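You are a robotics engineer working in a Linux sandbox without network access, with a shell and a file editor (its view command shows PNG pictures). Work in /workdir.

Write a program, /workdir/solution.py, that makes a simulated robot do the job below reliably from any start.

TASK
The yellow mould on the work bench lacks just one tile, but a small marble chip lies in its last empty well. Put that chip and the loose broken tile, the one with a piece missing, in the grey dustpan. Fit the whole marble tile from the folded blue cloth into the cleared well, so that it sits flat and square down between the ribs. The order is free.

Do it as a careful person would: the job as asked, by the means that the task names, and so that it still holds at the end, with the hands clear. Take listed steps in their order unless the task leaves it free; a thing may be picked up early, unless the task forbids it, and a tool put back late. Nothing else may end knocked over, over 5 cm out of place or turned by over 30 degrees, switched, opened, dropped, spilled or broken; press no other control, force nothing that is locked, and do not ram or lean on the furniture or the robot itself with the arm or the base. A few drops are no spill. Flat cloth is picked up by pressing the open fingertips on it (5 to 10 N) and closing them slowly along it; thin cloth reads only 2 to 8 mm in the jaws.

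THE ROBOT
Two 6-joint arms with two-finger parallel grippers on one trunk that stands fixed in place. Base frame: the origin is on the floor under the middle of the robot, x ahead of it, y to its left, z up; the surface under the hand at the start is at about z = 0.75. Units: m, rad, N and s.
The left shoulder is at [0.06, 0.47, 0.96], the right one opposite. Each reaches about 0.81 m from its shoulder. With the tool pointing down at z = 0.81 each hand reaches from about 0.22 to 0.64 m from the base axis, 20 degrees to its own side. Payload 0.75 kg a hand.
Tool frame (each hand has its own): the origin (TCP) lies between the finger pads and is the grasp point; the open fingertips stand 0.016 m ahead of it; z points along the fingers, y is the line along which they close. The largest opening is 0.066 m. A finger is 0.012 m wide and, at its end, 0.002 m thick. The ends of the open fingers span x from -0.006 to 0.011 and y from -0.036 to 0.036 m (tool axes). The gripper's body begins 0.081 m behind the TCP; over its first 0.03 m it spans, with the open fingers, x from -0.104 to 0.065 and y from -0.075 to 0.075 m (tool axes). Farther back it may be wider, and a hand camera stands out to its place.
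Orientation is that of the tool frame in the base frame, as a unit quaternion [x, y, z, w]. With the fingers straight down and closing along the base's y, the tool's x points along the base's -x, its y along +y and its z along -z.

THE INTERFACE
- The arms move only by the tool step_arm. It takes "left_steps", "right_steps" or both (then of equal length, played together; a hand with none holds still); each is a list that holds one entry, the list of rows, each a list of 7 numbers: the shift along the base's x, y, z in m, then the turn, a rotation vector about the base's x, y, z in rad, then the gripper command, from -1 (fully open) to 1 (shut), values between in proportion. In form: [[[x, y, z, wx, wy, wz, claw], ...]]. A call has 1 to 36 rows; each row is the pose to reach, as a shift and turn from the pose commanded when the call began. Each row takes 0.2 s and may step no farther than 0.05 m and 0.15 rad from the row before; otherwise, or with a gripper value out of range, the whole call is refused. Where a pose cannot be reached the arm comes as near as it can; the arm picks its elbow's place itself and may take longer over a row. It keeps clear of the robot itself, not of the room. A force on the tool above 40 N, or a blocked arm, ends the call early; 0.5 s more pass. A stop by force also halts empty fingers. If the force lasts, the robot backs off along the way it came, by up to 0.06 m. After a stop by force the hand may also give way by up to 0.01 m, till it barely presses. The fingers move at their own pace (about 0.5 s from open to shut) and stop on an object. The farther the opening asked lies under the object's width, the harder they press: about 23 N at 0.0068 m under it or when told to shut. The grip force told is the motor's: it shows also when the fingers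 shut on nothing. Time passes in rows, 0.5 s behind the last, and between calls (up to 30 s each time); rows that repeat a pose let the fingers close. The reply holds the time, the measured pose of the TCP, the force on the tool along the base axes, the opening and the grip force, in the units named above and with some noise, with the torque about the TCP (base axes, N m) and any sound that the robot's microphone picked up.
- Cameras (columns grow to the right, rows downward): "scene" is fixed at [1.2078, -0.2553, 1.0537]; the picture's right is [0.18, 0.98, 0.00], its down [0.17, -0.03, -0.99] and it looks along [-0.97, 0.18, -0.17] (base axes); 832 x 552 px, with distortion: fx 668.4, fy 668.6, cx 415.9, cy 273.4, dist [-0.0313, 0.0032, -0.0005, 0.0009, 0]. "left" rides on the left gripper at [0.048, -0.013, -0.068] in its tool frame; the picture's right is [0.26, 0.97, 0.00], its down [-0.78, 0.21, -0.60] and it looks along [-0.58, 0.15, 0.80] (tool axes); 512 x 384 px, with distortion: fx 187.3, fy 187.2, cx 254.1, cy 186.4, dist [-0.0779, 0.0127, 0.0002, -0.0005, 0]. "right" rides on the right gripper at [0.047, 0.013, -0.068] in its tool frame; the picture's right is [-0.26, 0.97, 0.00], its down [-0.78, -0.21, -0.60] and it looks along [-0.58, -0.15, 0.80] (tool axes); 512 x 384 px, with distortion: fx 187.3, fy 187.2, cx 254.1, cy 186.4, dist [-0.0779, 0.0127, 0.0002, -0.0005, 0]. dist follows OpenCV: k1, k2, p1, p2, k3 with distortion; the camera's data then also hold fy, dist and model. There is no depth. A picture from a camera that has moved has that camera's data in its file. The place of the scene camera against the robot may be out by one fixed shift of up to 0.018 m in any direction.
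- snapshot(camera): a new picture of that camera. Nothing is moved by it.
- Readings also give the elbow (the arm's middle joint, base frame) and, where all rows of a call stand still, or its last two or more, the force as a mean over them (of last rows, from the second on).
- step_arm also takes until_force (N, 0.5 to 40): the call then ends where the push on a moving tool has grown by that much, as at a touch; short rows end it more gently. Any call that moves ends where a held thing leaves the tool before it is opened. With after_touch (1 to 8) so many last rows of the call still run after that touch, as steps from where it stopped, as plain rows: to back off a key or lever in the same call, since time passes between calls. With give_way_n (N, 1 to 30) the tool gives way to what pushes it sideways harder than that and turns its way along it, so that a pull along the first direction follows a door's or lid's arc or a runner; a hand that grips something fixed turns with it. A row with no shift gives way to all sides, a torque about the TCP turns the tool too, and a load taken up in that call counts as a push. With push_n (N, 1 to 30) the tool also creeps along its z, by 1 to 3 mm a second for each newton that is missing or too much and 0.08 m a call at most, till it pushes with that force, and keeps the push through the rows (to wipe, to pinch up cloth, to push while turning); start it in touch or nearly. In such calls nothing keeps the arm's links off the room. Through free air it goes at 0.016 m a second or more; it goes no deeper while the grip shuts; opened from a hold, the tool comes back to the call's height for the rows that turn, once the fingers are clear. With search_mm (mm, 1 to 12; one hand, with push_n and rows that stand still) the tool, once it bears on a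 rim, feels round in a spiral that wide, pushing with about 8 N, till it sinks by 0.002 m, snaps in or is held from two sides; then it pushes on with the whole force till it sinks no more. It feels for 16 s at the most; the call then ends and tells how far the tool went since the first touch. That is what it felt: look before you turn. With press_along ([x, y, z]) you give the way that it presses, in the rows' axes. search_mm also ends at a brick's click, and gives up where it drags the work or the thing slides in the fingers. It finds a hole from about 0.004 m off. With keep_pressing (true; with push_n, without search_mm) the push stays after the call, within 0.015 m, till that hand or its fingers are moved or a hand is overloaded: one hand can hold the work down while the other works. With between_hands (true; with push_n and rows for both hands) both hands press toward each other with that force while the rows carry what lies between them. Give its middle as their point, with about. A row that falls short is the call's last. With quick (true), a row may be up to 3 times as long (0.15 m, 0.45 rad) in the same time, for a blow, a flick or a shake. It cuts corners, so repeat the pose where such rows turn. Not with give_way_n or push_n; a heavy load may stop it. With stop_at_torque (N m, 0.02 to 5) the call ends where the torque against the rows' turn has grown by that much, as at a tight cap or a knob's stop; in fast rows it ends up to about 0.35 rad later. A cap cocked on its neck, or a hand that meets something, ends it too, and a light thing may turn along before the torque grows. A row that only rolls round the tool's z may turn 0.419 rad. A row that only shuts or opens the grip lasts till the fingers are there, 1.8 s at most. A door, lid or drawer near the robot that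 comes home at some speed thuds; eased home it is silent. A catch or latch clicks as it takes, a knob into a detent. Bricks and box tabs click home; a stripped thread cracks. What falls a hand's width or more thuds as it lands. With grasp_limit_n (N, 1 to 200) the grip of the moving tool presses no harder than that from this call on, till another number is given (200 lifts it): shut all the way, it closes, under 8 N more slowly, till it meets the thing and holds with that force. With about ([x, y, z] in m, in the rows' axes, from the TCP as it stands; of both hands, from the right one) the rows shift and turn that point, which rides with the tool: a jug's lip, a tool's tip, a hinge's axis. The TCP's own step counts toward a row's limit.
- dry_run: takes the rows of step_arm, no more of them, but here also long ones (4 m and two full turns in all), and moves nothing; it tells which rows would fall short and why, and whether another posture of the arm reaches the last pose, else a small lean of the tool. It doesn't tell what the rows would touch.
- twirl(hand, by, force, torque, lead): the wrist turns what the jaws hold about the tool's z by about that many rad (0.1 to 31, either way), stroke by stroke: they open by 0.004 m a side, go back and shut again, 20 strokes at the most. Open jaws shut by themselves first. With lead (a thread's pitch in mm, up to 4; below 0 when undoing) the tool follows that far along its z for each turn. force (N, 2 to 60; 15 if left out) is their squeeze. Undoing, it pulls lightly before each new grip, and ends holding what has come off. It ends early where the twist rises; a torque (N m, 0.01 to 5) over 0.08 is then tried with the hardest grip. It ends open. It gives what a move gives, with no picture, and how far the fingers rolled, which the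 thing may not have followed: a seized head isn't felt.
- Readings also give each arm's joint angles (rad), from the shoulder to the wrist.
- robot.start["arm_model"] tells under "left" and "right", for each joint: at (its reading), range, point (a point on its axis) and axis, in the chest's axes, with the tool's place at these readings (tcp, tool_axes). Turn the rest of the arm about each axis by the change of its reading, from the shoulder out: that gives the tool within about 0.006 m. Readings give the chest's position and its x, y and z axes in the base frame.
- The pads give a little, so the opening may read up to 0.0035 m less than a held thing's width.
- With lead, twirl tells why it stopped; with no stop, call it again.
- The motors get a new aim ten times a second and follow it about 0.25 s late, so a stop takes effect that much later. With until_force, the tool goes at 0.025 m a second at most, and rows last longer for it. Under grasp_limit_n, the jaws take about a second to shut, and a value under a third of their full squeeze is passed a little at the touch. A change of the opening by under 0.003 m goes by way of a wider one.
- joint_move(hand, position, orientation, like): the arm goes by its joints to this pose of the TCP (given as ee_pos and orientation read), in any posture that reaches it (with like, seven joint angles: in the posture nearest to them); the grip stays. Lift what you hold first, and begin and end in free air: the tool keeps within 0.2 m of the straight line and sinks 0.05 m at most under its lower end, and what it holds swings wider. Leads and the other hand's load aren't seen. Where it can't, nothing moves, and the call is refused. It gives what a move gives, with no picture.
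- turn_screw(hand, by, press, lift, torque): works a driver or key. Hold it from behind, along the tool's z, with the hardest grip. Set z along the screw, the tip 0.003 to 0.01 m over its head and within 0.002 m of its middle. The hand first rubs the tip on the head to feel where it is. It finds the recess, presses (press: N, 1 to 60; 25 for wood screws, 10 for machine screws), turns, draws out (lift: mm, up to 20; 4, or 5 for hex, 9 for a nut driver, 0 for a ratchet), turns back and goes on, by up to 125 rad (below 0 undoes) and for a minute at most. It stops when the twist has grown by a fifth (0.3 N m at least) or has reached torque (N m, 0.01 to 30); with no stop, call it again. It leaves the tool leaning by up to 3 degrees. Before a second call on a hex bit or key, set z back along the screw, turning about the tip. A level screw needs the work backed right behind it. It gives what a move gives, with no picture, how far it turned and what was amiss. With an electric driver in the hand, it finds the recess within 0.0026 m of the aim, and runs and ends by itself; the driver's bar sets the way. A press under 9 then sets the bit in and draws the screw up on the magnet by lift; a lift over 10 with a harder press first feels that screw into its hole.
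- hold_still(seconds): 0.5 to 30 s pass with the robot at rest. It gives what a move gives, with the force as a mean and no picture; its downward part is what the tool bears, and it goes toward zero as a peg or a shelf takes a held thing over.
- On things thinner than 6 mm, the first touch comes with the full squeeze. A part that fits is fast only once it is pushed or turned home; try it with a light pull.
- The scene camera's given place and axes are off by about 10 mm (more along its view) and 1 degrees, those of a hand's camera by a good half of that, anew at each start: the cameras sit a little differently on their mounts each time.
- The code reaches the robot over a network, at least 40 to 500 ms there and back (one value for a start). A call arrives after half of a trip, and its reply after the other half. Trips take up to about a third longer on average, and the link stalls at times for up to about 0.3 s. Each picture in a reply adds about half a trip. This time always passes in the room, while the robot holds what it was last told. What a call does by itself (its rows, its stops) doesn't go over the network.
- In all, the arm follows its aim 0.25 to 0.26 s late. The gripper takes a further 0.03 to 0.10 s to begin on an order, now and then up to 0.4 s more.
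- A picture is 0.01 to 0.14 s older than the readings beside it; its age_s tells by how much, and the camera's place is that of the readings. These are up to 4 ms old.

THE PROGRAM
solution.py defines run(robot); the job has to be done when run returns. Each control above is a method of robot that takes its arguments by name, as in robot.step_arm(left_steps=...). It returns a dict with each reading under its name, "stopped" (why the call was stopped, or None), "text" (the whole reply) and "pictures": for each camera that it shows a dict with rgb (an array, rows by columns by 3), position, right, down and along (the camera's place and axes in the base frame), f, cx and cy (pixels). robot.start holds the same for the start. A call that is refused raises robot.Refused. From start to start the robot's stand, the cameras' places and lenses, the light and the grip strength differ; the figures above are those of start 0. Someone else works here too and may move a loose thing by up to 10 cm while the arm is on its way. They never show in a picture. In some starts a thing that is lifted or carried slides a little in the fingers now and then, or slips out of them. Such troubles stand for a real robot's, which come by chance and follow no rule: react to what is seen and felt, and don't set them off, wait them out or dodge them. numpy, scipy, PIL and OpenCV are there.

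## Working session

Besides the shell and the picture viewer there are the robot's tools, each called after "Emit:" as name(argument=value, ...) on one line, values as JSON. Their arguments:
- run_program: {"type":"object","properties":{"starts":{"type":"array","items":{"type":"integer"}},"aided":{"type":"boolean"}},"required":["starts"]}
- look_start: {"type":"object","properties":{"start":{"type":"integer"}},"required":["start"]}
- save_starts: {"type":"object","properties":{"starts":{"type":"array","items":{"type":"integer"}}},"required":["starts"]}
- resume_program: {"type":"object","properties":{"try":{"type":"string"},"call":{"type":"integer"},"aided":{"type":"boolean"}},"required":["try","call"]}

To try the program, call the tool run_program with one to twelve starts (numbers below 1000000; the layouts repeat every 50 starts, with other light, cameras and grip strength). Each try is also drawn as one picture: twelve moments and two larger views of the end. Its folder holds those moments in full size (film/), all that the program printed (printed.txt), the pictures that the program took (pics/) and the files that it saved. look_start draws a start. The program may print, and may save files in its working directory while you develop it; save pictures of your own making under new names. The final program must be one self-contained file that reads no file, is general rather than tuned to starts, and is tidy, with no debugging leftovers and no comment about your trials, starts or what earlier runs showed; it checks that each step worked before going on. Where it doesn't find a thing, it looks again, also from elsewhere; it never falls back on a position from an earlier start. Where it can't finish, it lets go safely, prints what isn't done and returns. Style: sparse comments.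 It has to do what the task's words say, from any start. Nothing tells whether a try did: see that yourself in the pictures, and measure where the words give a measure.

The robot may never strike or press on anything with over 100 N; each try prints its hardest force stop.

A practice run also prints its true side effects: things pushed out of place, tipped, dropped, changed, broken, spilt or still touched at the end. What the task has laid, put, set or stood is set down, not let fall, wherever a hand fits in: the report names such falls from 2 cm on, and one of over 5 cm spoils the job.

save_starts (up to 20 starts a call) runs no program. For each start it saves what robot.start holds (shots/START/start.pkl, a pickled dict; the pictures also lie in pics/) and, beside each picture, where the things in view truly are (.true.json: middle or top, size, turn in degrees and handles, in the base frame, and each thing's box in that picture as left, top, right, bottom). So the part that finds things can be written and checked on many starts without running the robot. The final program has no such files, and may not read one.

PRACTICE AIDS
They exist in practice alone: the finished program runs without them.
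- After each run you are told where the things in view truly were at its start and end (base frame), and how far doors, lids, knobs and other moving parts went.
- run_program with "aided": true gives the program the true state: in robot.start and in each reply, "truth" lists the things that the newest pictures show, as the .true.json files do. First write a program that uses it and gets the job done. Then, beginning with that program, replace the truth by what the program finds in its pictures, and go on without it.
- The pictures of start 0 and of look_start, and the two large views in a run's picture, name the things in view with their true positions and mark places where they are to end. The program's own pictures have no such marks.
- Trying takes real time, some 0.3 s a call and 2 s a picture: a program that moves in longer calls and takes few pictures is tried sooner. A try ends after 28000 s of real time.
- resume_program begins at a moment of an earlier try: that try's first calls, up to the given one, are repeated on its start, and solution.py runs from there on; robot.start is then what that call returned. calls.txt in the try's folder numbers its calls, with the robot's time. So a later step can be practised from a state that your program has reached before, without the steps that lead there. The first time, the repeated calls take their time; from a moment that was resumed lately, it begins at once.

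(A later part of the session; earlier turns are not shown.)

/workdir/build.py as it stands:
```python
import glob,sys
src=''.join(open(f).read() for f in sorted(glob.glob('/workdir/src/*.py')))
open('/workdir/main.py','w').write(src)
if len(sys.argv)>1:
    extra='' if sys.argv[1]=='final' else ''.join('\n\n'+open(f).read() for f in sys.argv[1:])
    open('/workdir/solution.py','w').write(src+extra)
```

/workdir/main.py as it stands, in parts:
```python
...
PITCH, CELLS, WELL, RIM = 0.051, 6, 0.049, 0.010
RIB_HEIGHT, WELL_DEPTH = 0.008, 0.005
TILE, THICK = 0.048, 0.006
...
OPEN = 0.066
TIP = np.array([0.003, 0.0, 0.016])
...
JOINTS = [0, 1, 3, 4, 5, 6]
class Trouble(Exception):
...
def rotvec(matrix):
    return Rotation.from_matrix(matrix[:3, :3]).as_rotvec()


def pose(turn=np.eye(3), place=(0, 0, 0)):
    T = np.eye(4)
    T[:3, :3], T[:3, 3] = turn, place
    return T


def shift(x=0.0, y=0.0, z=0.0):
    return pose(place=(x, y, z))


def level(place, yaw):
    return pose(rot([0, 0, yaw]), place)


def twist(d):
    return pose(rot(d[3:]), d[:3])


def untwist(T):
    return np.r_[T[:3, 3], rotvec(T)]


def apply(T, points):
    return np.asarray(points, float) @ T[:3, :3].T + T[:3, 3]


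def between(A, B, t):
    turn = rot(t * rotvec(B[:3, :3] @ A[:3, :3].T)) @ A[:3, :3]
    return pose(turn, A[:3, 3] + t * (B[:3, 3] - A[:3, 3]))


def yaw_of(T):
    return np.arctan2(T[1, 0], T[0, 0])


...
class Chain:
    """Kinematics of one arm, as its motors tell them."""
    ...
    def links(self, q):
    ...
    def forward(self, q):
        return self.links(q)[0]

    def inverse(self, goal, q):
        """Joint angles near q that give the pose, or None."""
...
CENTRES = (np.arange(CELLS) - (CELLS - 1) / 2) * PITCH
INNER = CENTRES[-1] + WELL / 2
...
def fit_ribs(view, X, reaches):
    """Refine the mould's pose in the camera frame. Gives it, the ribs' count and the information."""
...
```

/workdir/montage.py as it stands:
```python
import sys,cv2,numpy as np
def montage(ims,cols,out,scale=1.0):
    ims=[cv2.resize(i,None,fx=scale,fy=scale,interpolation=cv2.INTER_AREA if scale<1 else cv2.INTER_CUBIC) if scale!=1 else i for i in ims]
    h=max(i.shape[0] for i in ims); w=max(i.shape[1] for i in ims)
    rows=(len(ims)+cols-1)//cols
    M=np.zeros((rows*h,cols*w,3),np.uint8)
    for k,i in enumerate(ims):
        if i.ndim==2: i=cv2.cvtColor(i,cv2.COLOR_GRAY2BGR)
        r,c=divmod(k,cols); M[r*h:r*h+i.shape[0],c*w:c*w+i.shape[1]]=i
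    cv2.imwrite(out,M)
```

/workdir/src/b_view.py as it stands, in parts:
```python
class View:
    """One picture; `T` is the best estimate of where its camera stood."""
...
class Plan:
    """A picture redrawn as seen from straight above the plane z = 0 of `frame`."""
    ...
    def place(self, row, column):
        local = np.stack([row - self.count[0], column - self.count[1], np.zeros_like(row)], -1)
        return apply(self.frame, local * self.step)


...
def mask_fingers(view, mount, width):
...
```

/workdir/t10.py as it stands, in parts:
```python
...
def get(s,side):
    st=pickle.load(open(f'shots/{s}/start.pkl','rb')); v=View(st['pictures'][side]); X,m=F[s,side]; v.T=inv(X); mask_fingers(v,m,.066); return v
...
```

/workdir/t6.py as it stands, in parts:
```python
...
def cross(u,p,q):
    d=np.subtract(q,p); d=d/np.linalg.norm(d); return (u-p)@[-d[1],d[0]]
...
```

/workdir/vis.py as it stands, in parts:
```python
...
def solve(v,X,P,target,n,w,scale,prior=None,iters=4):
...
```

```bash
cd /workdir; cat > src/d_hand.py <<'E'


class Hand:
    """One arm, steered in the mould's frame by where its tool truly is."""

    def __init__(self, robot, side):
        self.robot, self.side = robot, side
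        self.chain = Chain(robot.start, side)
        self.q = self.chain.zero
        self.read(robot.start)
        self.told_mounts = [inv(self.told) @ View(robot.start["pictures"][side]).told]
        self.nominal = self.mount = self.told_mounts[0]
        self.model = np.zeros(14)
        self.fix = np.eye(4)
        self.sightings = []
        self.white = None
        self.claw = -1.0
        self.way = np.ones(6)
        self.trim = {1: np.zeros(6), -1: np.zeros(6)}
        self.aim = None

    def read(self, reply):
        turn = Rotation.from_quat(reply[self.side + "_orientation"]).as_matrix()
        self.told = pose(turn, reply[self.side + "_ee_pos"])
        angles = np.array(reply[self.side + "_joint angles"])[JOINTS]
        q = self.chain.inverse(self.told, angles)
        self.q = angles if q is None else q
        self.width = reply[self.side + "_gripper_width"]

    def parts(self, model):
        """The base in the mould's frame, the joints' zero errors and the camera on the hand."""
        return level(model[:3], model[3]), np.r_[0, model[4:8], 0], twist(model[8:]) @ self.nominal

    def camera(self, q, model=None):
        base, errors, camera = self.parts(self.model if model is None else model)
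        return base @ self.chain.forward(q + errors) @ camera

    @property
    def tool(self):
        return self.camera(self.q) @ self.fix @ inv(self.mount)

    @property
    def shoulder(self):
        return apply(self.parts(self.model)[0], self.chain.points[1])

    def angles(self, tool, near=None):
        base, errors, camera = self.parts(self.model)
        goal = inv(base) @ tool @ self.mount @ inv(camera @ self.fix)
        q = self.chain.inverse(goal, (self.q if near is None else near) + errors)
        return None if q is None else q - errors

    def reaches(self, tool):
        q = self.angles(tool)
        if q is None or q[2] < 0.4 or q[4] < 0.15:
            return False
        return np.all((q > self.chain.limits[:, 0] + 0.04) & (q < self.chain.limits[:, 1] - 0.04))

    def lead(self, q, way):
        """How far each joint's aim has to lie ahead of it, against weight and friction."""
        tool, axes, points = self.chain.links(q)
        radial = np.cross(axes[1], [0, 0, 1])
        reach, overhang = (points[4] - points[1]) @ radial, (tool[:3, 3] - points[4]) @ radial
        sag = np.array([0, 0.057 * reach + 0.03 * overhang - 0.003, 0.007, 0, 0, 0])
        friction = np.array([0.0025, 0.007 + 0.029 * reach, 0.0065, 0.003, 0.003, 0.003])
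        return way * friction - sag + np.where(way > 0, self.trim[1], self.trim[-1])

    def anchor(self):
        """Send an absolute pose, so that the commanded pose is known. Needs free air."""
        self.way = np.ones(6)
        self.aim = self.q + self.lead(self.q, 0 * self.way)
        T = self.chain.forward(self.aim)
        self.read(self.robot.joint_move(hand=self.side, position=T[:3, 3].tolist(),
                                        orientation=Rotation.from_matrix(T[:3, :3]).as_quat().tolist(),
                                        like=np.insert(self.aim, 2, 0.0).tolist()))

    def send(self, aims, claws=None, **options):
        claws = [self.claw] * len(aims) if claws is None else claws
        for first in range(0, len(aims), 36):
            origin = self.chain.forward(self.aim)
            rows = []
            for aim, self.claw in zip(aims[first:first + 36], claws[first:]):
                T = self.chain.forward(aim)
                row = np.r_[T[:3, 3] - origin[:3, 3], rotvec(T[:3, :3] @ origin[:3, :3].T), self.claw]
                rows.append(row.tolist())
            reply = self.robot.step_arm(**{self.side + "_steps": [rows]}, **options)
            self.read(reply)
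            self.aim = aim
            if reply["stopped"]:
                self.back_off()
                raise Trouble(f"the {self.side} arm stopped: {reply['stopped']}")

    def back_off(self):
        rows = [[0, 0, z, 0, 0, 0, self.claw] for z in (0.015, 0.03, 0.045)]
        self.read(self.robot.step_arm(**{self.side + "_steps": [rows]}))
        self.anchor()

    def follow(self, tools, speed=0.02, free=True):
        """Go through the tool poses, at most `speed` m a row. `free`: nothing is touched at the end."""
        path, last = [self.q], self.tool
        for tool in tools:
            span = max(norm(tool[:3, 3] - last[:3, 3]), 0.2 * norm(rotvec(inv(last) @ tool)))
            count = max(1, int(np.ceil(span / speed)))
            for k in range(1, count + 1):
                path.append(self.angles(between(last, tool, k / count), path[-1]))
                if path[-1] is None:
                    raise Trouble(f"the {self.side} arm can't reach")
            last = tool
        aims, way, turned = [self.aim], self.way, self.q
        driven = np.zeros(6, bool)
        for before, q in zip(path, path[1:]):
            moves = (np.abs(q - turned) > 0.0007) | (driven & ((q - turned) * way > 0))
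            new = np.where(moves, np.sign(q - turned), way)
            driven, turned = driven | moves, np.where(moves, q, turned)
            stops = [before, q] if len(aims) == 1 or new[1] != way[1] else [q]
            way = new
            for stop in stops:
                aim, start = np.where(driven, stop + self.lead(stop, way), aims[-1]), aims[-1]
                jump = untwist(inv(self.chain.forward(start)) @ self.chain.forward(aim))
                count = int(max(norm(jump[:3]) / 0.04, norm(jump[3:]) / 0.13)) + 1
                aims += [start + (aim - start) * k / count for k in range(1, count + 1)]
        self.way = way
        self.send(aims[1:] + aims[-1:])
        miss = path[-1] - self.q
        if norm(self.tool[:3, 3] - last[:3, 3]) > 0.02:
            self.back_off()
            raise Trouble(f"the {self.side} arm fell short")
        if free:
            for sign in (1, -1):
                self.trim[sign] = np.clip(self.trim[sign] + 0.5 * miss * driven * (way == sign), -0.015, 0.015)

    def settle(self, tool, tolerance, speed=0.01, tries=6):
        """Go to the pose and correct till the fingertips are within `tolerance` (m) of it."""
        corners = TIP + [[0, 0, 0], [0.02, 0.024, 0], [-0.02, -0.024, 0]]
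        for _ in range(tries):
            self.follow([tool], speed)
            if np.abs(apply(self.tool, corners) - apply(tool, corners)).max() < tolerance:
                return True
        return False

    def grip(self, width, **options):
        self.send([self.aim] * 3, [float(np.clip(1 - 2 * width / OPEN, -1, 1))] * 3, **options)

    def snap(self):
        view = View(self.robot.snapshot(camera=self.side)["pictures"][self.side])
        view.width = self.width
        self.told_mounts.append(inv(self.told) @ view.told)
        return view

    def look(self):
        """Take a picture and place its camera, by the mould where that shows."""
        view = self.snap()
        mask_fingers(view, self.mount, self.width)
        q = self.chain.inverse(view.told @ inv(self.nominal), self.q)
        self.q = self.q if q is None else q
        predicted = self.camera(self.q)
        X, count, info = fit_ribs(view, inv(predicted), (5, 3, 2))
        self.fix = np.eye(4)
        view.on_mould = count >= 40 and norm(inv(X)[:3, 3] - predicted[:3, 3]) < 0.015
        if view.on_mould:
            noise = camera_noise(X, info)
            doubt = np.diag([0.001] * 3 + [0.004] * 3) ** 2
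            self.fix = twist(doubt @ np.linalg.solve(doubt + noise, untwist(inv(X @ predicted))))
            self.sightings.append((view.told, X, noise))
        view.T, view.white = predicted @ self.fix, self.white
        return view

    def calibrate(self):
        """Fit the arm's errors to all sightings of the mould."""
        mounts = np.array(self.told_mounts)
        self.nominal = pose(Rotation.from_matrix(mounts[:, :3, :3]).mean().as_matrix(), mounts[:, :3, 3].mean(0))
        floor = np.diag([0.0004] * 3 + [0.001] * 3) ** 2
        data = [(self.chain.inverse(told @ inv(self.nominal), self.q), X, inv(np.linalg.cholesky(noise + floor)))
                for told, X, noise in self.sightings]
        expected = np.r_[np.zeros(8), untwist(self.mount @ inv(self.nominal))]
        spread = np.array([np.inf] * 4 + [0.015, 0.02, 0.04, 0.03] + [0.002] * 3 + [0.012, 0.012, 0.04])

        def residuals(model):
            seen = [weight @ untwist(X @ self.camera(q, model)) for q, X, weight in data if q is not None]
            return np.concatenate(seen + [(model - expected) / spread])

        self.model = least_squares(residuals, self.model, x_scale=0.01, loss="soft_l1", f_scale=3.0).x
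        self.fix = np.eye(4)


def camera_noise(X, info):
    """Covariance of the camera's pose, in its own frame, from a fit of the mould at X."""
    R = X[:3, :3]
    carry = np.block([[R, np.cross(X[:3, 3], R.T).T], [np.zeros((3, 3)), R]])
    return 0.5 ** 2 * carry @ inv(info + np.eye(6)) @ carry.T
E
cat > src/e_things.py <<'E'


BENCH = -RIB_HEIGHT
TILE_TOP = THICK - WELL_DEPTH
# The dustpan's frame: origin in the middle of its floor, x toward its lip.
PAN_BACK, PAN_FRONT, PAN_LIP, PAN_SIDE = -0.08, 0.089, 0.131, 0.121
PAN_FLOOR, PAN_WALL, PAN_HANDLE = BENCH + 0.004, BENCH + 0.056, BENCH + 0.066


def tints(plan, white):
    """Brightness, redness and blueness against the bench's colour."""
    c = np.log(plan.rgb + 8) - white
    return c[..., 1], c[..., 0] - c[..., 1], c[..., 2] - c[..., 1]


def bench_colour(views):
    colours = []
    for view in views:
        plan = Plan(view, shift(z=BENCH), 0.26, 0.004)
        around = plan.seen & (plan.x > -0.2) & (np.maximum(np.abs(plan.x), np.abs(plan.y)) > 0.172)
        colours.append(np.log(plan.rgb[around] + 8))
    colours = np.vstack(colours)
    red = colours[:, 0] - colours[:, 1]
    return np.median(colours[red > np.percentile(red, 60)], 0)


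def find_well(views):
    """The middle of the mould's one orange cell, or None."""
    scores = {}
    for view in views:
        plan = Plan(view, np.eye(4), INNER, 0.002)
        orange = tints(plan, view.white)[2] < -0.18
        for x in CENTRES:
            for y in CENTRES:
                cell = (np.abs(plan.x - x) < 0.02) & (np.abs(plan.y - y) < 0.02)
                if plan.seen[cell].mean() > 0.8:
                    scores.setdefault((x, y), []).append(orange[cell].mean())
    best = max(scores, key=lambda cell: np.median(scores[cell]), default=None)
    return np.r_[best, 0] if best and np.median(scores[best]) > 0.4 else None


def find_dustpan(view):
    """The dustpan's frame, by its black lip and the grey floor behind that, or None."""
    step = 0.004
    plan = Plan(view, level([view.T[0, 3] + 0.05, view.T[1, 3], PAN_FLOOR], 0), (0.32, 0.4), step)
    light, red, blue = tints(plan, view.white)
    neutral = (red > -0.165) & (red < -0.072) & (blue < 0.2) & (blue > 0.03)
    usable = plan.seen & (np.abs(plan.points[..., :2]).max(-1) > INNER + RIM)
    dark, grey = usable & neutral & (light < -0.42), usable & neutral & (light >= -0.42)
    lip_votes = np.where(dark, 1.0, -1.0 * plan.seen).astype(np.float32)
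    floor_votes = np.where(grey, 1.0, -1.0 * plan.seen).astype(np.float32)
    x, y = np.mgrid[-42:43, -42:43] * step
    depth = PAN_LIP - PAN_FRONT

    def vote(yaw):
        u, v = np.cos(yaw) * x + np.sin(yaw) * y, np.abs(np.cos(yaw) * y - np.sin(yaw) * x)
        lip = (np.abs(u) < depth / 2) & (v < PAN_SIDE)
        rim = (np.abs(u) < depth / 2 + 0.012) & (v < PAN_SIDE + 0.012) & ~lip
        floor = (u < -depth / 2) & (u > -0.11) & (v < PAN_SIDE - 0.01)
        on_lip, around, behind = (cv2.filter2D(votes, -1, (area / area.sum()).astype(np.float32),
                                               borderType=cv2.BORDER_CONSTANT)
                                  for votes, area in ((lip_votes, lip), (dark.astype(np.float32), rim),
                                                      (floor_votes, floor)))
        score = np.where((on_lip > 0.3) & (behind > 0.1), on_lip - 0.7 * around + 0.5 * behind, 0)
        return score.max(), yaw, plan.points.reshape(-1, 3)[score.argmax()]

    score, yaw, _ = max((vote(a) for a in np.radians(np.arange(-180, 180, 8))), key=lambda v: v[0])
    if score <= 0:
        return None
    _, yaw, lip = max((vote(yaw + a) for a in np.radians(np.arange(-5, 6))), key=lambda v: v[0])
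    return level(lip, yaw) @ shift(-PAN_FRONT - depth / 2)


class Piece:
    """A flat bit of marble: its top's outline, and the height that it lies on."""

    def __init__(self, outline, ground):
        self.outline, self.ground = outline, ground
        points = (outline[:, :2] * 1000).astype(np.float32)
        moments = cv2.moments(points)
        self.area = moments["m00"]
        self.middle = np.array([moments["m10"] / self.area / 1000, moments["m01"] / self.area / 1000, ground])
        box = cv2.boxPoints(cv2.minAreaRect(points)) / 1000
        sides = box[1] - box[0], box[2] - box[1]
        self.short, self.long = sorted(norm(side) for side in sides)
        self.box = level([*box.mean(0), ground + THICK], np.arctan2(sides[0][1], sides[0][0]))

    @property
    def kind(self):
        fill = self.area / (1e6 * self.short * self.long)
        if 35 < self.area < 300 and self.long < 0.026 and self.short > 0.004 and fill > 0.5:
            return "chip"
        if 0.04 < self.short and self.long < 0.062 and fill > 0.84:
            return "tile"
        if 1150 < self.area < 2100 and self.long < 0.075 and 0.5 < fill <= 0.84:
            return "broken tile"
        return None


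def marble_pieces(view, centre, half, ground, well):
    """The loose pieces within `half` of `centre`, off the mould or in its empty well."""
    step = 0.0005 if np.max(half) < 0.1 else 0.001
    plan = Plan(view, level([centre[0], centre[1], ground + THICK], 0), half, step)
    plan.rgb = cv2.GaussianBlur(plan.rgb, (0, 0), 0.0006 / step)
    light, red, blue = tints(plan, view.white)
    eye = view.T[:3, 3]
    on_ribs = (eye + (plan.points - eye) * eye[2] / (eye[2] - ground - THICK))[..., :2]
    in_well = np.abs(on_ribs - well[:2]).max(-1) < WELL / 2
    on_mould = np.abs(on_ribs).max(-1) < INNER + RIM / 2
    marble = np.where(in_well, red < -0.02, (red < -0.175) & ~on_mould) & (blue < 0.27) & (light > -1.3)
    round_brush = lambda size: cv2.getStructuringElement(cv2.MORPH_ELLIPSE, (int(size / step) | 1,) * 2)
    marble = cv2.morphologyEx((marble & plan.seen).astype(np.uint8), cv2.MORPH_OPEN, round_brush(0.003))
    marble = cv2.morphologyEx(marble, cv2.MORPH_CLOSE, round_brush(0.005))
    hidden = cv2.dilate(np.pad(~plan.seen[1:-1, 1:-1], 1, constant_values=True).astype(np.uint8), np.ones((3, 3)))
    pieces = []
    for contour in cv2.findContours(marble, cv2.RETR_EXTERNAL, cv2.CHAIN_APPROX_NONE)[0]:
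        columns, rows = contour[:, 0].T
        if cv2.contourArea(contour) * step ** 2 > 30e-6 and hidden[rows, columns].mean() < 0.05:
            pieces.append(Piece(plan.place(rows, columns), ground))
    return pieces
E
python3 build.py; cat > t12.py <<'E'
from t10 import *
np.set_printoptions(precision=0,suppress=True,linewidth=220,sign=' ',floatmode='fixed')
for s,side in F:
    v=get(s,side); t0=time.time(); v.white=bench_colour([v])
    p=Plan(v,shift(-.185,0,-.008),(.018,.13),.001); ref=np.median(np.log(p.rgb[p.seen]+8),0) if p.seen.any() else v.white
    d=v.white-ref
    w=find_well([v]); pan=find_dustpan(v) if side=='left' else None
    P=marble_pieces(v,[0,0],(.25,.6),BENCH,np.array([-.1275,-.0255,0]))
    print(s,side[0],np.array([d[1],d[0]-d[1],d[2]-d[1]])*100,w is not None and w[:2]*1000,None if pan is None else (pan[:2,3]*1000,round(np.degrees(yaw_of(pan)))),[(p.kind[:3],*(p.middle[:2]*1000).round().astype(int).tolist(),int(p.area)) for p in P if p.kind],round(time.time()-t0,1))
E
python3 t12.py | sed 's/array//g'
```

```text
0 l [ 0. -2.  2.] False None [('bro', -166, 186, 1242)] 0.8
0 r [-12.  -1.   2.] [-128.  -26.] None [('til', -99, -416, 2629)] 0.2
1 l [ 0.  0.  0.] False None [] 0.6
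1 r [ 7. -1.  3.] [-128.  -26.] None [('til', -101, -417, 2657)] 0.2
2 l [ 7. -2.  4.] [-128.  -26.] None [('bro', -165, 186, 1319)] 0.6
2 r [ 3. -1.  3.] [-128.  -26.] None [('til', -101, -414, 2551)] 0.2
3 l [-1. -1.  2.] [-128.  -26.] None [('bro', -166, 186, 1378)] 0.7
3 r [-7. -0.  1.] [-128.  -26.] None [('til', -98, -414, 2556)] 0.2
4 l [ 0. -2.  4.] [-128.  -26.] (([-41., 293.]), 1) [('chi', -128, -25, 42), ('bro', -165, 186, 1387)] 0.7
4 r [-4. -1.  2.] [-128.  -26.] None [('til', -100, -419, 2698), ('bro', -164, 185, 1524)] 0.2
5 l [ 1. -1.  2.] [-128.  -26.] (([-40., 290.]), 1) [('bro', -165, 186, 1366)] 0.8
5 r [ 9. -0.  1.] [-128.  -26.] None [('bro', -164, 185, 1512)] 0.2
6 l [-0. -1.  2.] [-128.  -26.] None [('bro', -165, 186, 1375)] 0.6
6 r [-1. -1.  1.] [-128.  -26.] None [('bro', -165, 185, 1424)] 0.2
7 l [19. -4.  6.] False None [('bro', -165, 186, 1212)] 0.6
7 r [ 6. -0.  2.] [-128.  -26.] None [('til', -102, -416, 2643)] 0.2
8 l [ 8. -2.  4.] [-128.  -26.] None [('bro', -165, 186, 1169)] 0.8
8 r [15. -2.  3.] [-128.  -26.] None [('til', -104, -417, 2651), ('chi', -128, -24, 43)] 0.2
9 l [-0. -1.  2.] [-128.  -26.] (([-41., 285.]), 1) [('chi', -127, -25, 44), ('bro', -165, 186, 1415)] 0.7
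9 r [-2. -1.  1.] False None [('bro', -165, 185, 1506)] 0.2
10 l [ 0. -0.  1.] [-128.  -26.] (([-38., 287.]), 1) [('bro', -165, 186, 1343)] 0.7
10 r [-2. -0.  1.] [-128.  -26.] None [('til', -100, -419, 2677)] 0.2
11 l [ 4. -1.  2.] [-128.  -26.] None [('bro', -165, 186, 1324)] 0.6
11 r [ 5. -1.  2.] [-128.  -26.] None [('chi', 92, -259, 75), ('til', -98, -422, 2608), ('chi', -128, -25, 35)] 0.2
12 l [ 0. -2.  2.] False None [('bro', -166, 186, 1154)] 0.7
12 r [-3. -1.  2.] [-128.  -26.] None [('til', -101, -413, 2606)] 0.2
13 l [12. -2.  4.] [-128.  -26.] None [('bro', -165, 186, 1254)] 0.7
13 r [ 6. -0.  2.] [-128.  -26.] None [('til', -100, -419, 2767), ('chi', -128, -24, 37)] 0.2
14 l [ 9. -1.  3.] [-128.  -26.] (([-40., 288.]), 2) [('bro', -165, 186, 1262)] 0.7
14 r [ 5. -1.  3.] [-128.  -26.] None [('til', -101, -416, 2605)] 0.2
15 l [-1. -1.  2.] [-128.  -26.] (([-40., 282.]), 1) [('bro', -165, 186, 1302)] 0.8
15 r [-2. -1.  2.] [-128.  -26.] None [('bro', -165, 185, 1426)] 0.2
16 l [ 1. -1.  2.] [-128.  -26.] None [('bro', -165, 186, 1337)] 0.6
16 r [-0. -0.  2.] [-128.  -26.] None [('til', -100, -413, 2487), ('bro', -164, 185, 1461)] 0.2
17 l [-1. -2.  4.] [-128.  -26.] None [('chi', -128, -25, 45), ('bro', -165, 186, 1392)] 0.6
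17 r [ 2. -1.  2.] [-128.  -26.] None [('til', -98, -414, 2509), ('bro', -165, 185, 1467)] 0.2
18 l [-1. -2.  2.] [-128.  -26.] None [('bro', -165, 186, 1345)] 0.9
18 r [-1. -0.  1.] [-128.  -26.] None [] 0.2
19 l [15. -2.  4.] [-128.  -26.] None [('chi', -128, -25, 41), ('bro', -165, 186, 1326)] 0.7
19 r [ 7. -0.  2.] [-128.  -26.] None [('til', -99, -416, 2551), ('bro', -165, 185, 1413)] 0.4
```

```bash
cd /workdir && ls && cat src/a_geometry.py src/b_view.py
```

```text
build.py
exp2.py
exp3.py
exp_head.py
kin.py
main.py
montage.py
pics
runs
shots
solution.py
src
start0
t1.py
t10.py
t11.py
t12.py
t2.py
t3.py
t4.py
t5.py
t6.py
t7.py
t8.py
t9.py
tmp
truths.py
vis.py
"""Clear the mould's last well, bin the scrap and fit the whole tile.

The mould's grid serves as a calibration target: it tells where the hand
cameras truly are. Every grasp and the fit itself are steered by those cameras.
"""
import cv2
import numpy as np
from numpy.linalg import inv, norm
from scipy.ndimage import gaussian_filter1d, map_coordinates
from scipy.optimize import least_squares
from scipy.spatial.transform import Rotation

# Sizes of the things (m). The mould's frame lies in the plane of its rib tops.
PITCH, CELLS, WELL, RIM = 0.051, 6, 0.049, 0.010
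RIB_HEIGHT, WELL_DEPTH = 0.008, 0.005
TILE, THICK = 0.048, 0.006
BENCH_GUESS = 0.75

# The gripper, in its tool frame. A finger's outline has y counted from its pad.
OPEN = 0.066
TIP = np.array([0.003, 0.0, 0.016])
FINGER = np.array([[0.01176, 0.011, -0.005], [0.00815, 0.00022, 0.01647],
                   [-0.00181, -0.00011, 0.01553], [-0.01516, 0.00357, -0.02]])
JOINTS = [0, 1, 3, 4, 5, 6]


class Trouble(Exception):
    pass


def rot(vector):
    return cv2.Rodrigues(np.array(vector, float))[0]


def rotvec(matrix):
    return Rotation.from_matrix(matrix[:3, :3]).as_rotvec()


def pose(turn=np.eye(3), place=(0, 0, 0)):
    T = np.eye(4)
    T[:3, :3], T[:3, 3] = turn, place
    return T


def shift(x=0.0, y=0.0, z=0.0):
    return pose(place=(x, y, z))


def level(place, yaw):
    return pose(rot([0, 0, yaw]), place)


def twist(d):
    return pose(rot(d[3:]), d[:3])


def untwist(T):
    return np.r_[T[:3, 3], rotvec(T)]


def apply(T, points):
    return np.asarray(points, float) @ T[:3, :3].T + T[:3, 3]


def between(A, B, t):
    turn = rot(t * rotvec(B[:3, :3] @ A[:3, :3].T)) @ A[:3, :3]
    return pose(turn, A[:3, 3] + t * (B[:3, 3] - A[:3, 3]))


def yaw_of(T):
    return np.arctan2(T[1, 0], T[0, 0])


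def wrap(angle, period=2 * np.pi):
    return (angle + period / 2) % period - period / 2


def pointing_down(tip, yaw=0.0, lean=0.0):
    """Tool pose with its fingertips at `tip`; they lean toward the heading `yaw`."""
    turn = rot([0, 0, yaw]) @ rot([0, -lean, 0]) @ np.diag([-1.0, 1.0, -1.0])
    return pose(turn, np.asarray(tip) - turn @ TIP)


class Chain:
    """Kinematics of one arm, as its motors tell them."""

    def __init__(self, start, side):
        model = start["arm_model"][side]
        chest = pose(Rotation.from_matrix(np.array(start["chest axes"]).T).as_matrix(), start["chest position"])
        axes = np.array(model["axis"])[JOINTS] @ chest[:3, :3].T
        self.axes = axes / norm(axes, axis=1)[:, None]
        self.points = apply(chest, np.array(model["point"])[JOINTS])
        self.zero = np.array(model["at"])[JOINTS]
        self.limits = np.array(model["range"])[JOINTS]
        self.home = chest @ pose(Rotation.from_matrix(np.array(model["tool_axes"]).T).as_matrix(), model["tcp"])

    def links(self, q):
        R, p, axes, points = np.eye(3), np.zeros(3), [], []
        for axis, point, angle in zip(self.axes, self.points, q - self.zero):
            axes.append(R @ axis)
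            points.append(R @ point + p)
            R = R @ rot(axis * angle)
            p = points[-1] - R @ point
        return pose(R, p) @ self.home, np.array(axes), np.array(points)

    def forward(self, q):
        return self.links(q)[0]

    def inverse(self, goal, q):
        """Joint angles near q that give the pose, or None."""
        q = np.array(q, float)
        for _ in range(40):
            T, axes, points = self.links(q)
            error = np.r_[goal[:3, 3] - T[:3, 3], rotvec(goal[:3, :3] @ T[:3, :3].T)]
            if np.abs(error).max() < 1e-6:
                return q
            J = np.vstack([np.cross(axes, T[:3, 3] - points).T, axes.T])
            step = np.linalg.solve(J.T @ J + 1e-6 * np.eye(6), J.T @ error)
            q = np.clip(q + step * min(1.0, 0.3 / np.abs(step).max()), *self.limits.T)
        return None


class View:
    """One picture; `T` is the best estimate of where its camera stood."""

    def __init__(self, picture):
        self.rgb = np.asarray(picture["rgb"], np.float32)
        self.focal = np.array([picture["f"], picture.get("fy", picture["f"])])
        self.centre = np.array([picture["cx"], picture["cy"]])
        self.dist = np.array(picture.get("dist", np.zeros(5)), float)
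        axes = np.array([picture["right"], picture["down"], picture["along"]]).T
        self.told = pose(Rotation.from_matrix(axes).as_matrix(), picture["position"])
        self.T = self.told
        self.clear = np.ones(self.rgb.shape[:2], np.float32)

    def pixel(self, Q):
        z = np.maximum(Q[..., 2], 1e-4)
        x, y = Q[..., 0] / z, Q[..., 1] / z
        r2 = np.minimum(x * x + y * y, 30.0)
        k1, k2, p1, p2, k3 = self.dist
        gain = 1 + r2 * (k1 + r2 * (k2 + r2 * k3))
        u = np.stack([x * gain + 2 * p1 * x * y + p2 * (r2 + 2 * x * x),
                      y * gain + p1 * (r2 + 2 * y * y) + 2 * p2 * x * y], -1)
        return np.clip(u * self.focal + self.centre, -1e4, 1e4)

    def project(self, points):
        return self.pixel(apply(inv(self.T), points))

    def sees(self, u):
        return map_coordinates(self.clear, [u[..., 1], u[..., 0]], order=1) > 0.99

    def lines(self, X, points, directions):
        """Pixels and picture normals of points on the lines of a model at X (camera frame)."""
        u = self.pixel(apply(X, points))
        d = self.pixel(apply(X, points + 1e-4 * directions)) - u
        d /= norm(d, axis=1)[:, None] + 1e-12
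        return u, np.c_[-d[:, 1], d[:, 0]]

    def align(self, X, points, found, normals, weights, scale, prior):
        """Robust fit of X to the lines found. Gives X, residuals and the information matrix."""
        X0, spread = prior
        for _ in range(4):
            u = self.pixel(apply(X, points))
            residual = ((found - u) * normals).sum(1)
            J = np.stack([((self.pixel(apply(X @ twist(e), points)) - u) * normals).sum(1) / 1e-5
                          for e in 1e-5 * np.eye(6)], 1)
            JW = J.T * (weights / (1 + (residual / scale) ** 2) ** 2)
            info = JW @ J
            X = X @ twist(np.linalg.solve(info + np.diag(spread ** -2.0),
                                          JW @ residual + untwist(inv(X) @ X0) / spread ** 2))
        return X, ((found - self.pixel(apply(X, points))) * normals).sum(1), info


class Plan:
    """A picture redrawn as seen from straight above the plane z = 0 of `frame`."""

    def __init__(self, view, frame, half, step):
        self.frame, self.step = frame, step
        self.count = np.round(np.broadcast_to(half, 2) / step).astype(int)
        self.x, self.y = np.meshgrid(*[np.arange(-n, n + 1) * step for n in self.count], indexing="ij")
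        self.points = apply(frame, np.stack([self.x, self.y, np.zeros_like(self.x)], -1))
        u = view.project(self.points).astype(np.float32)
        self.rgb = cv2.remap(view.rgb, u[..., 0], u[..., 1], cv2.INTER_LINEAR)
        self.seen = cv2.remap(view.clear, u[..., 0], u[..., 1], cv2.INTER_LINEAR) > 0.99

    def place(self, row, column):
        local = np.stack([row - self.count[0], column - self.count[1], np.zeros_like(row)], -1)
        return apply(self.frame, local * self.step)


def sample(image, u):
    return map_coordinates(image, [u[..., 1], u[..., 0]], order=1, mode="nearest")


def profiles(image, u, normals, offsets):
    along = np.c_[normals[:, 1], -normals[:, 0]]
    path = u[:, None] + offsets[None, :, None] * normals[:, None]
    return sum(sample(image, path + k * along[:, None]) for k in (-1, 0, 1)) / 3


def peaks(response, offsets):
    k = np.clip(response.argmax(1), 1, len(offsets) - 2)
    a, b, c = (response[np.arange(len(k)), k + d] for d in (-1, 0, 1))
    fine = np.clip(0.5 * (a - c) / np.minimum(a - 2 * b + c, -1e-6), -1, 1)
    return offsets[k] + fine * (offsets[1] - offsets[0]), np.where((b >= a) & (b >= c), b, 0.0)


def finger_lines(width):
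    """Points along the outlines of both fingers; their picture normals point outward."""
    points, directions = [], []
    for side in (1, -1):
        corners = (FINGER + [0, width / 2, 0]) * [1, side, 1]
        for k, ts in enumerate((np.linspace(0, 0.88, 12), np.linspace(0.2, 0.8, 7), np.linspace(0.08, 1, 16))):
            edge = corners[k + 1] - corners[k]
            points.append(corners[k] + ts[:, None] * edge)
            directions.append(np.tile(side * edge / norm(edge), (len(ts), 1)))
    return np.vstack(points), np.vstack(directions)


def find_mount(views, nominal, width):
    """Where the camera sits on the hand, from the fingers' outline in the mean of some pictures."""
    view = views[0]
    grey = np.mean([v.rgb.mean(2) for v in views], 0)
    soft = cv2.GaussianBlur(np.log(grey + 20), (0, 0), 1.5)
    points, directions = finger_lines(width)
    normals = view.lines(inv(nominal), points, directions)[1]
    grid = np.mgrid[-0.024:0.0241:0.0015, -0.015:0.0151:0.0015, -0.018:0.0181:0.003].reshape(3, -1).T
    u = view.pixel(apply(inv(nominal), points[None] - grid[:, None]))
    contrast = np.minimum(sample(soft, u + 3 * normals) - sample(soft, u - 3 * normals), 0.8)
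    X = inv(shift(*grid[contrast.mean(1).argmax()]) @ nominal)
    prior = inv(nominal), np.array([0.04] * 3 + [0.012] * 3)
    for reach in (6, 4, 2, 2):
        u, normals = view.lines(X, points, directions)
        offsets = np.arange(-reach, reach + 0.01, 0.25)
        offset, step = peaks(4 * gaussian_filter1d(profiles(grey, u, normals, offsets), 3, order=1), offsets)
        X, residual, _ = view.align(X, points, u + offset[:, None] * normals, normals, step > 3, reach / 3, prior)
    return inv(X) if np.mean((step > 3) & (np.abs(residual) < 0.7)) > 0.7 else None


def mask_fingers(view, mount, width):
    outline = np.vstack([[[0.027, 0.075, -0.045], [0.023, 0.042, -0.03], [0.0138, 0.017, -0.017]],
                         FINGER, [[-0.027, 0.005, -0.05], [-0.03, 0.004, -0.08], [0.0, 0.06, -0.075]]])
    ts = np.linspace(0, 1, 8, endpoint=False)[:, None]
    outline = np.vstack([a + ts * (b - a) for a, b in zip(outline, np.roll(outline, -1, 0))])
    hidden = np.zeros(view.clear.shape, np.uint8)
    for side in (1, -1):
        u = view.pixel(apply(inv(mount), (outline + [0, width / 2, 0]) * [1, side, 1]))
        cv2.fillPoly(hidden, [np.round(u).astype(np.int32)], 1)
    view.clear = 1 - cv2.dilate(hidden, np.ones((5, 5), np.uint8)).astype(np.float32)
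```

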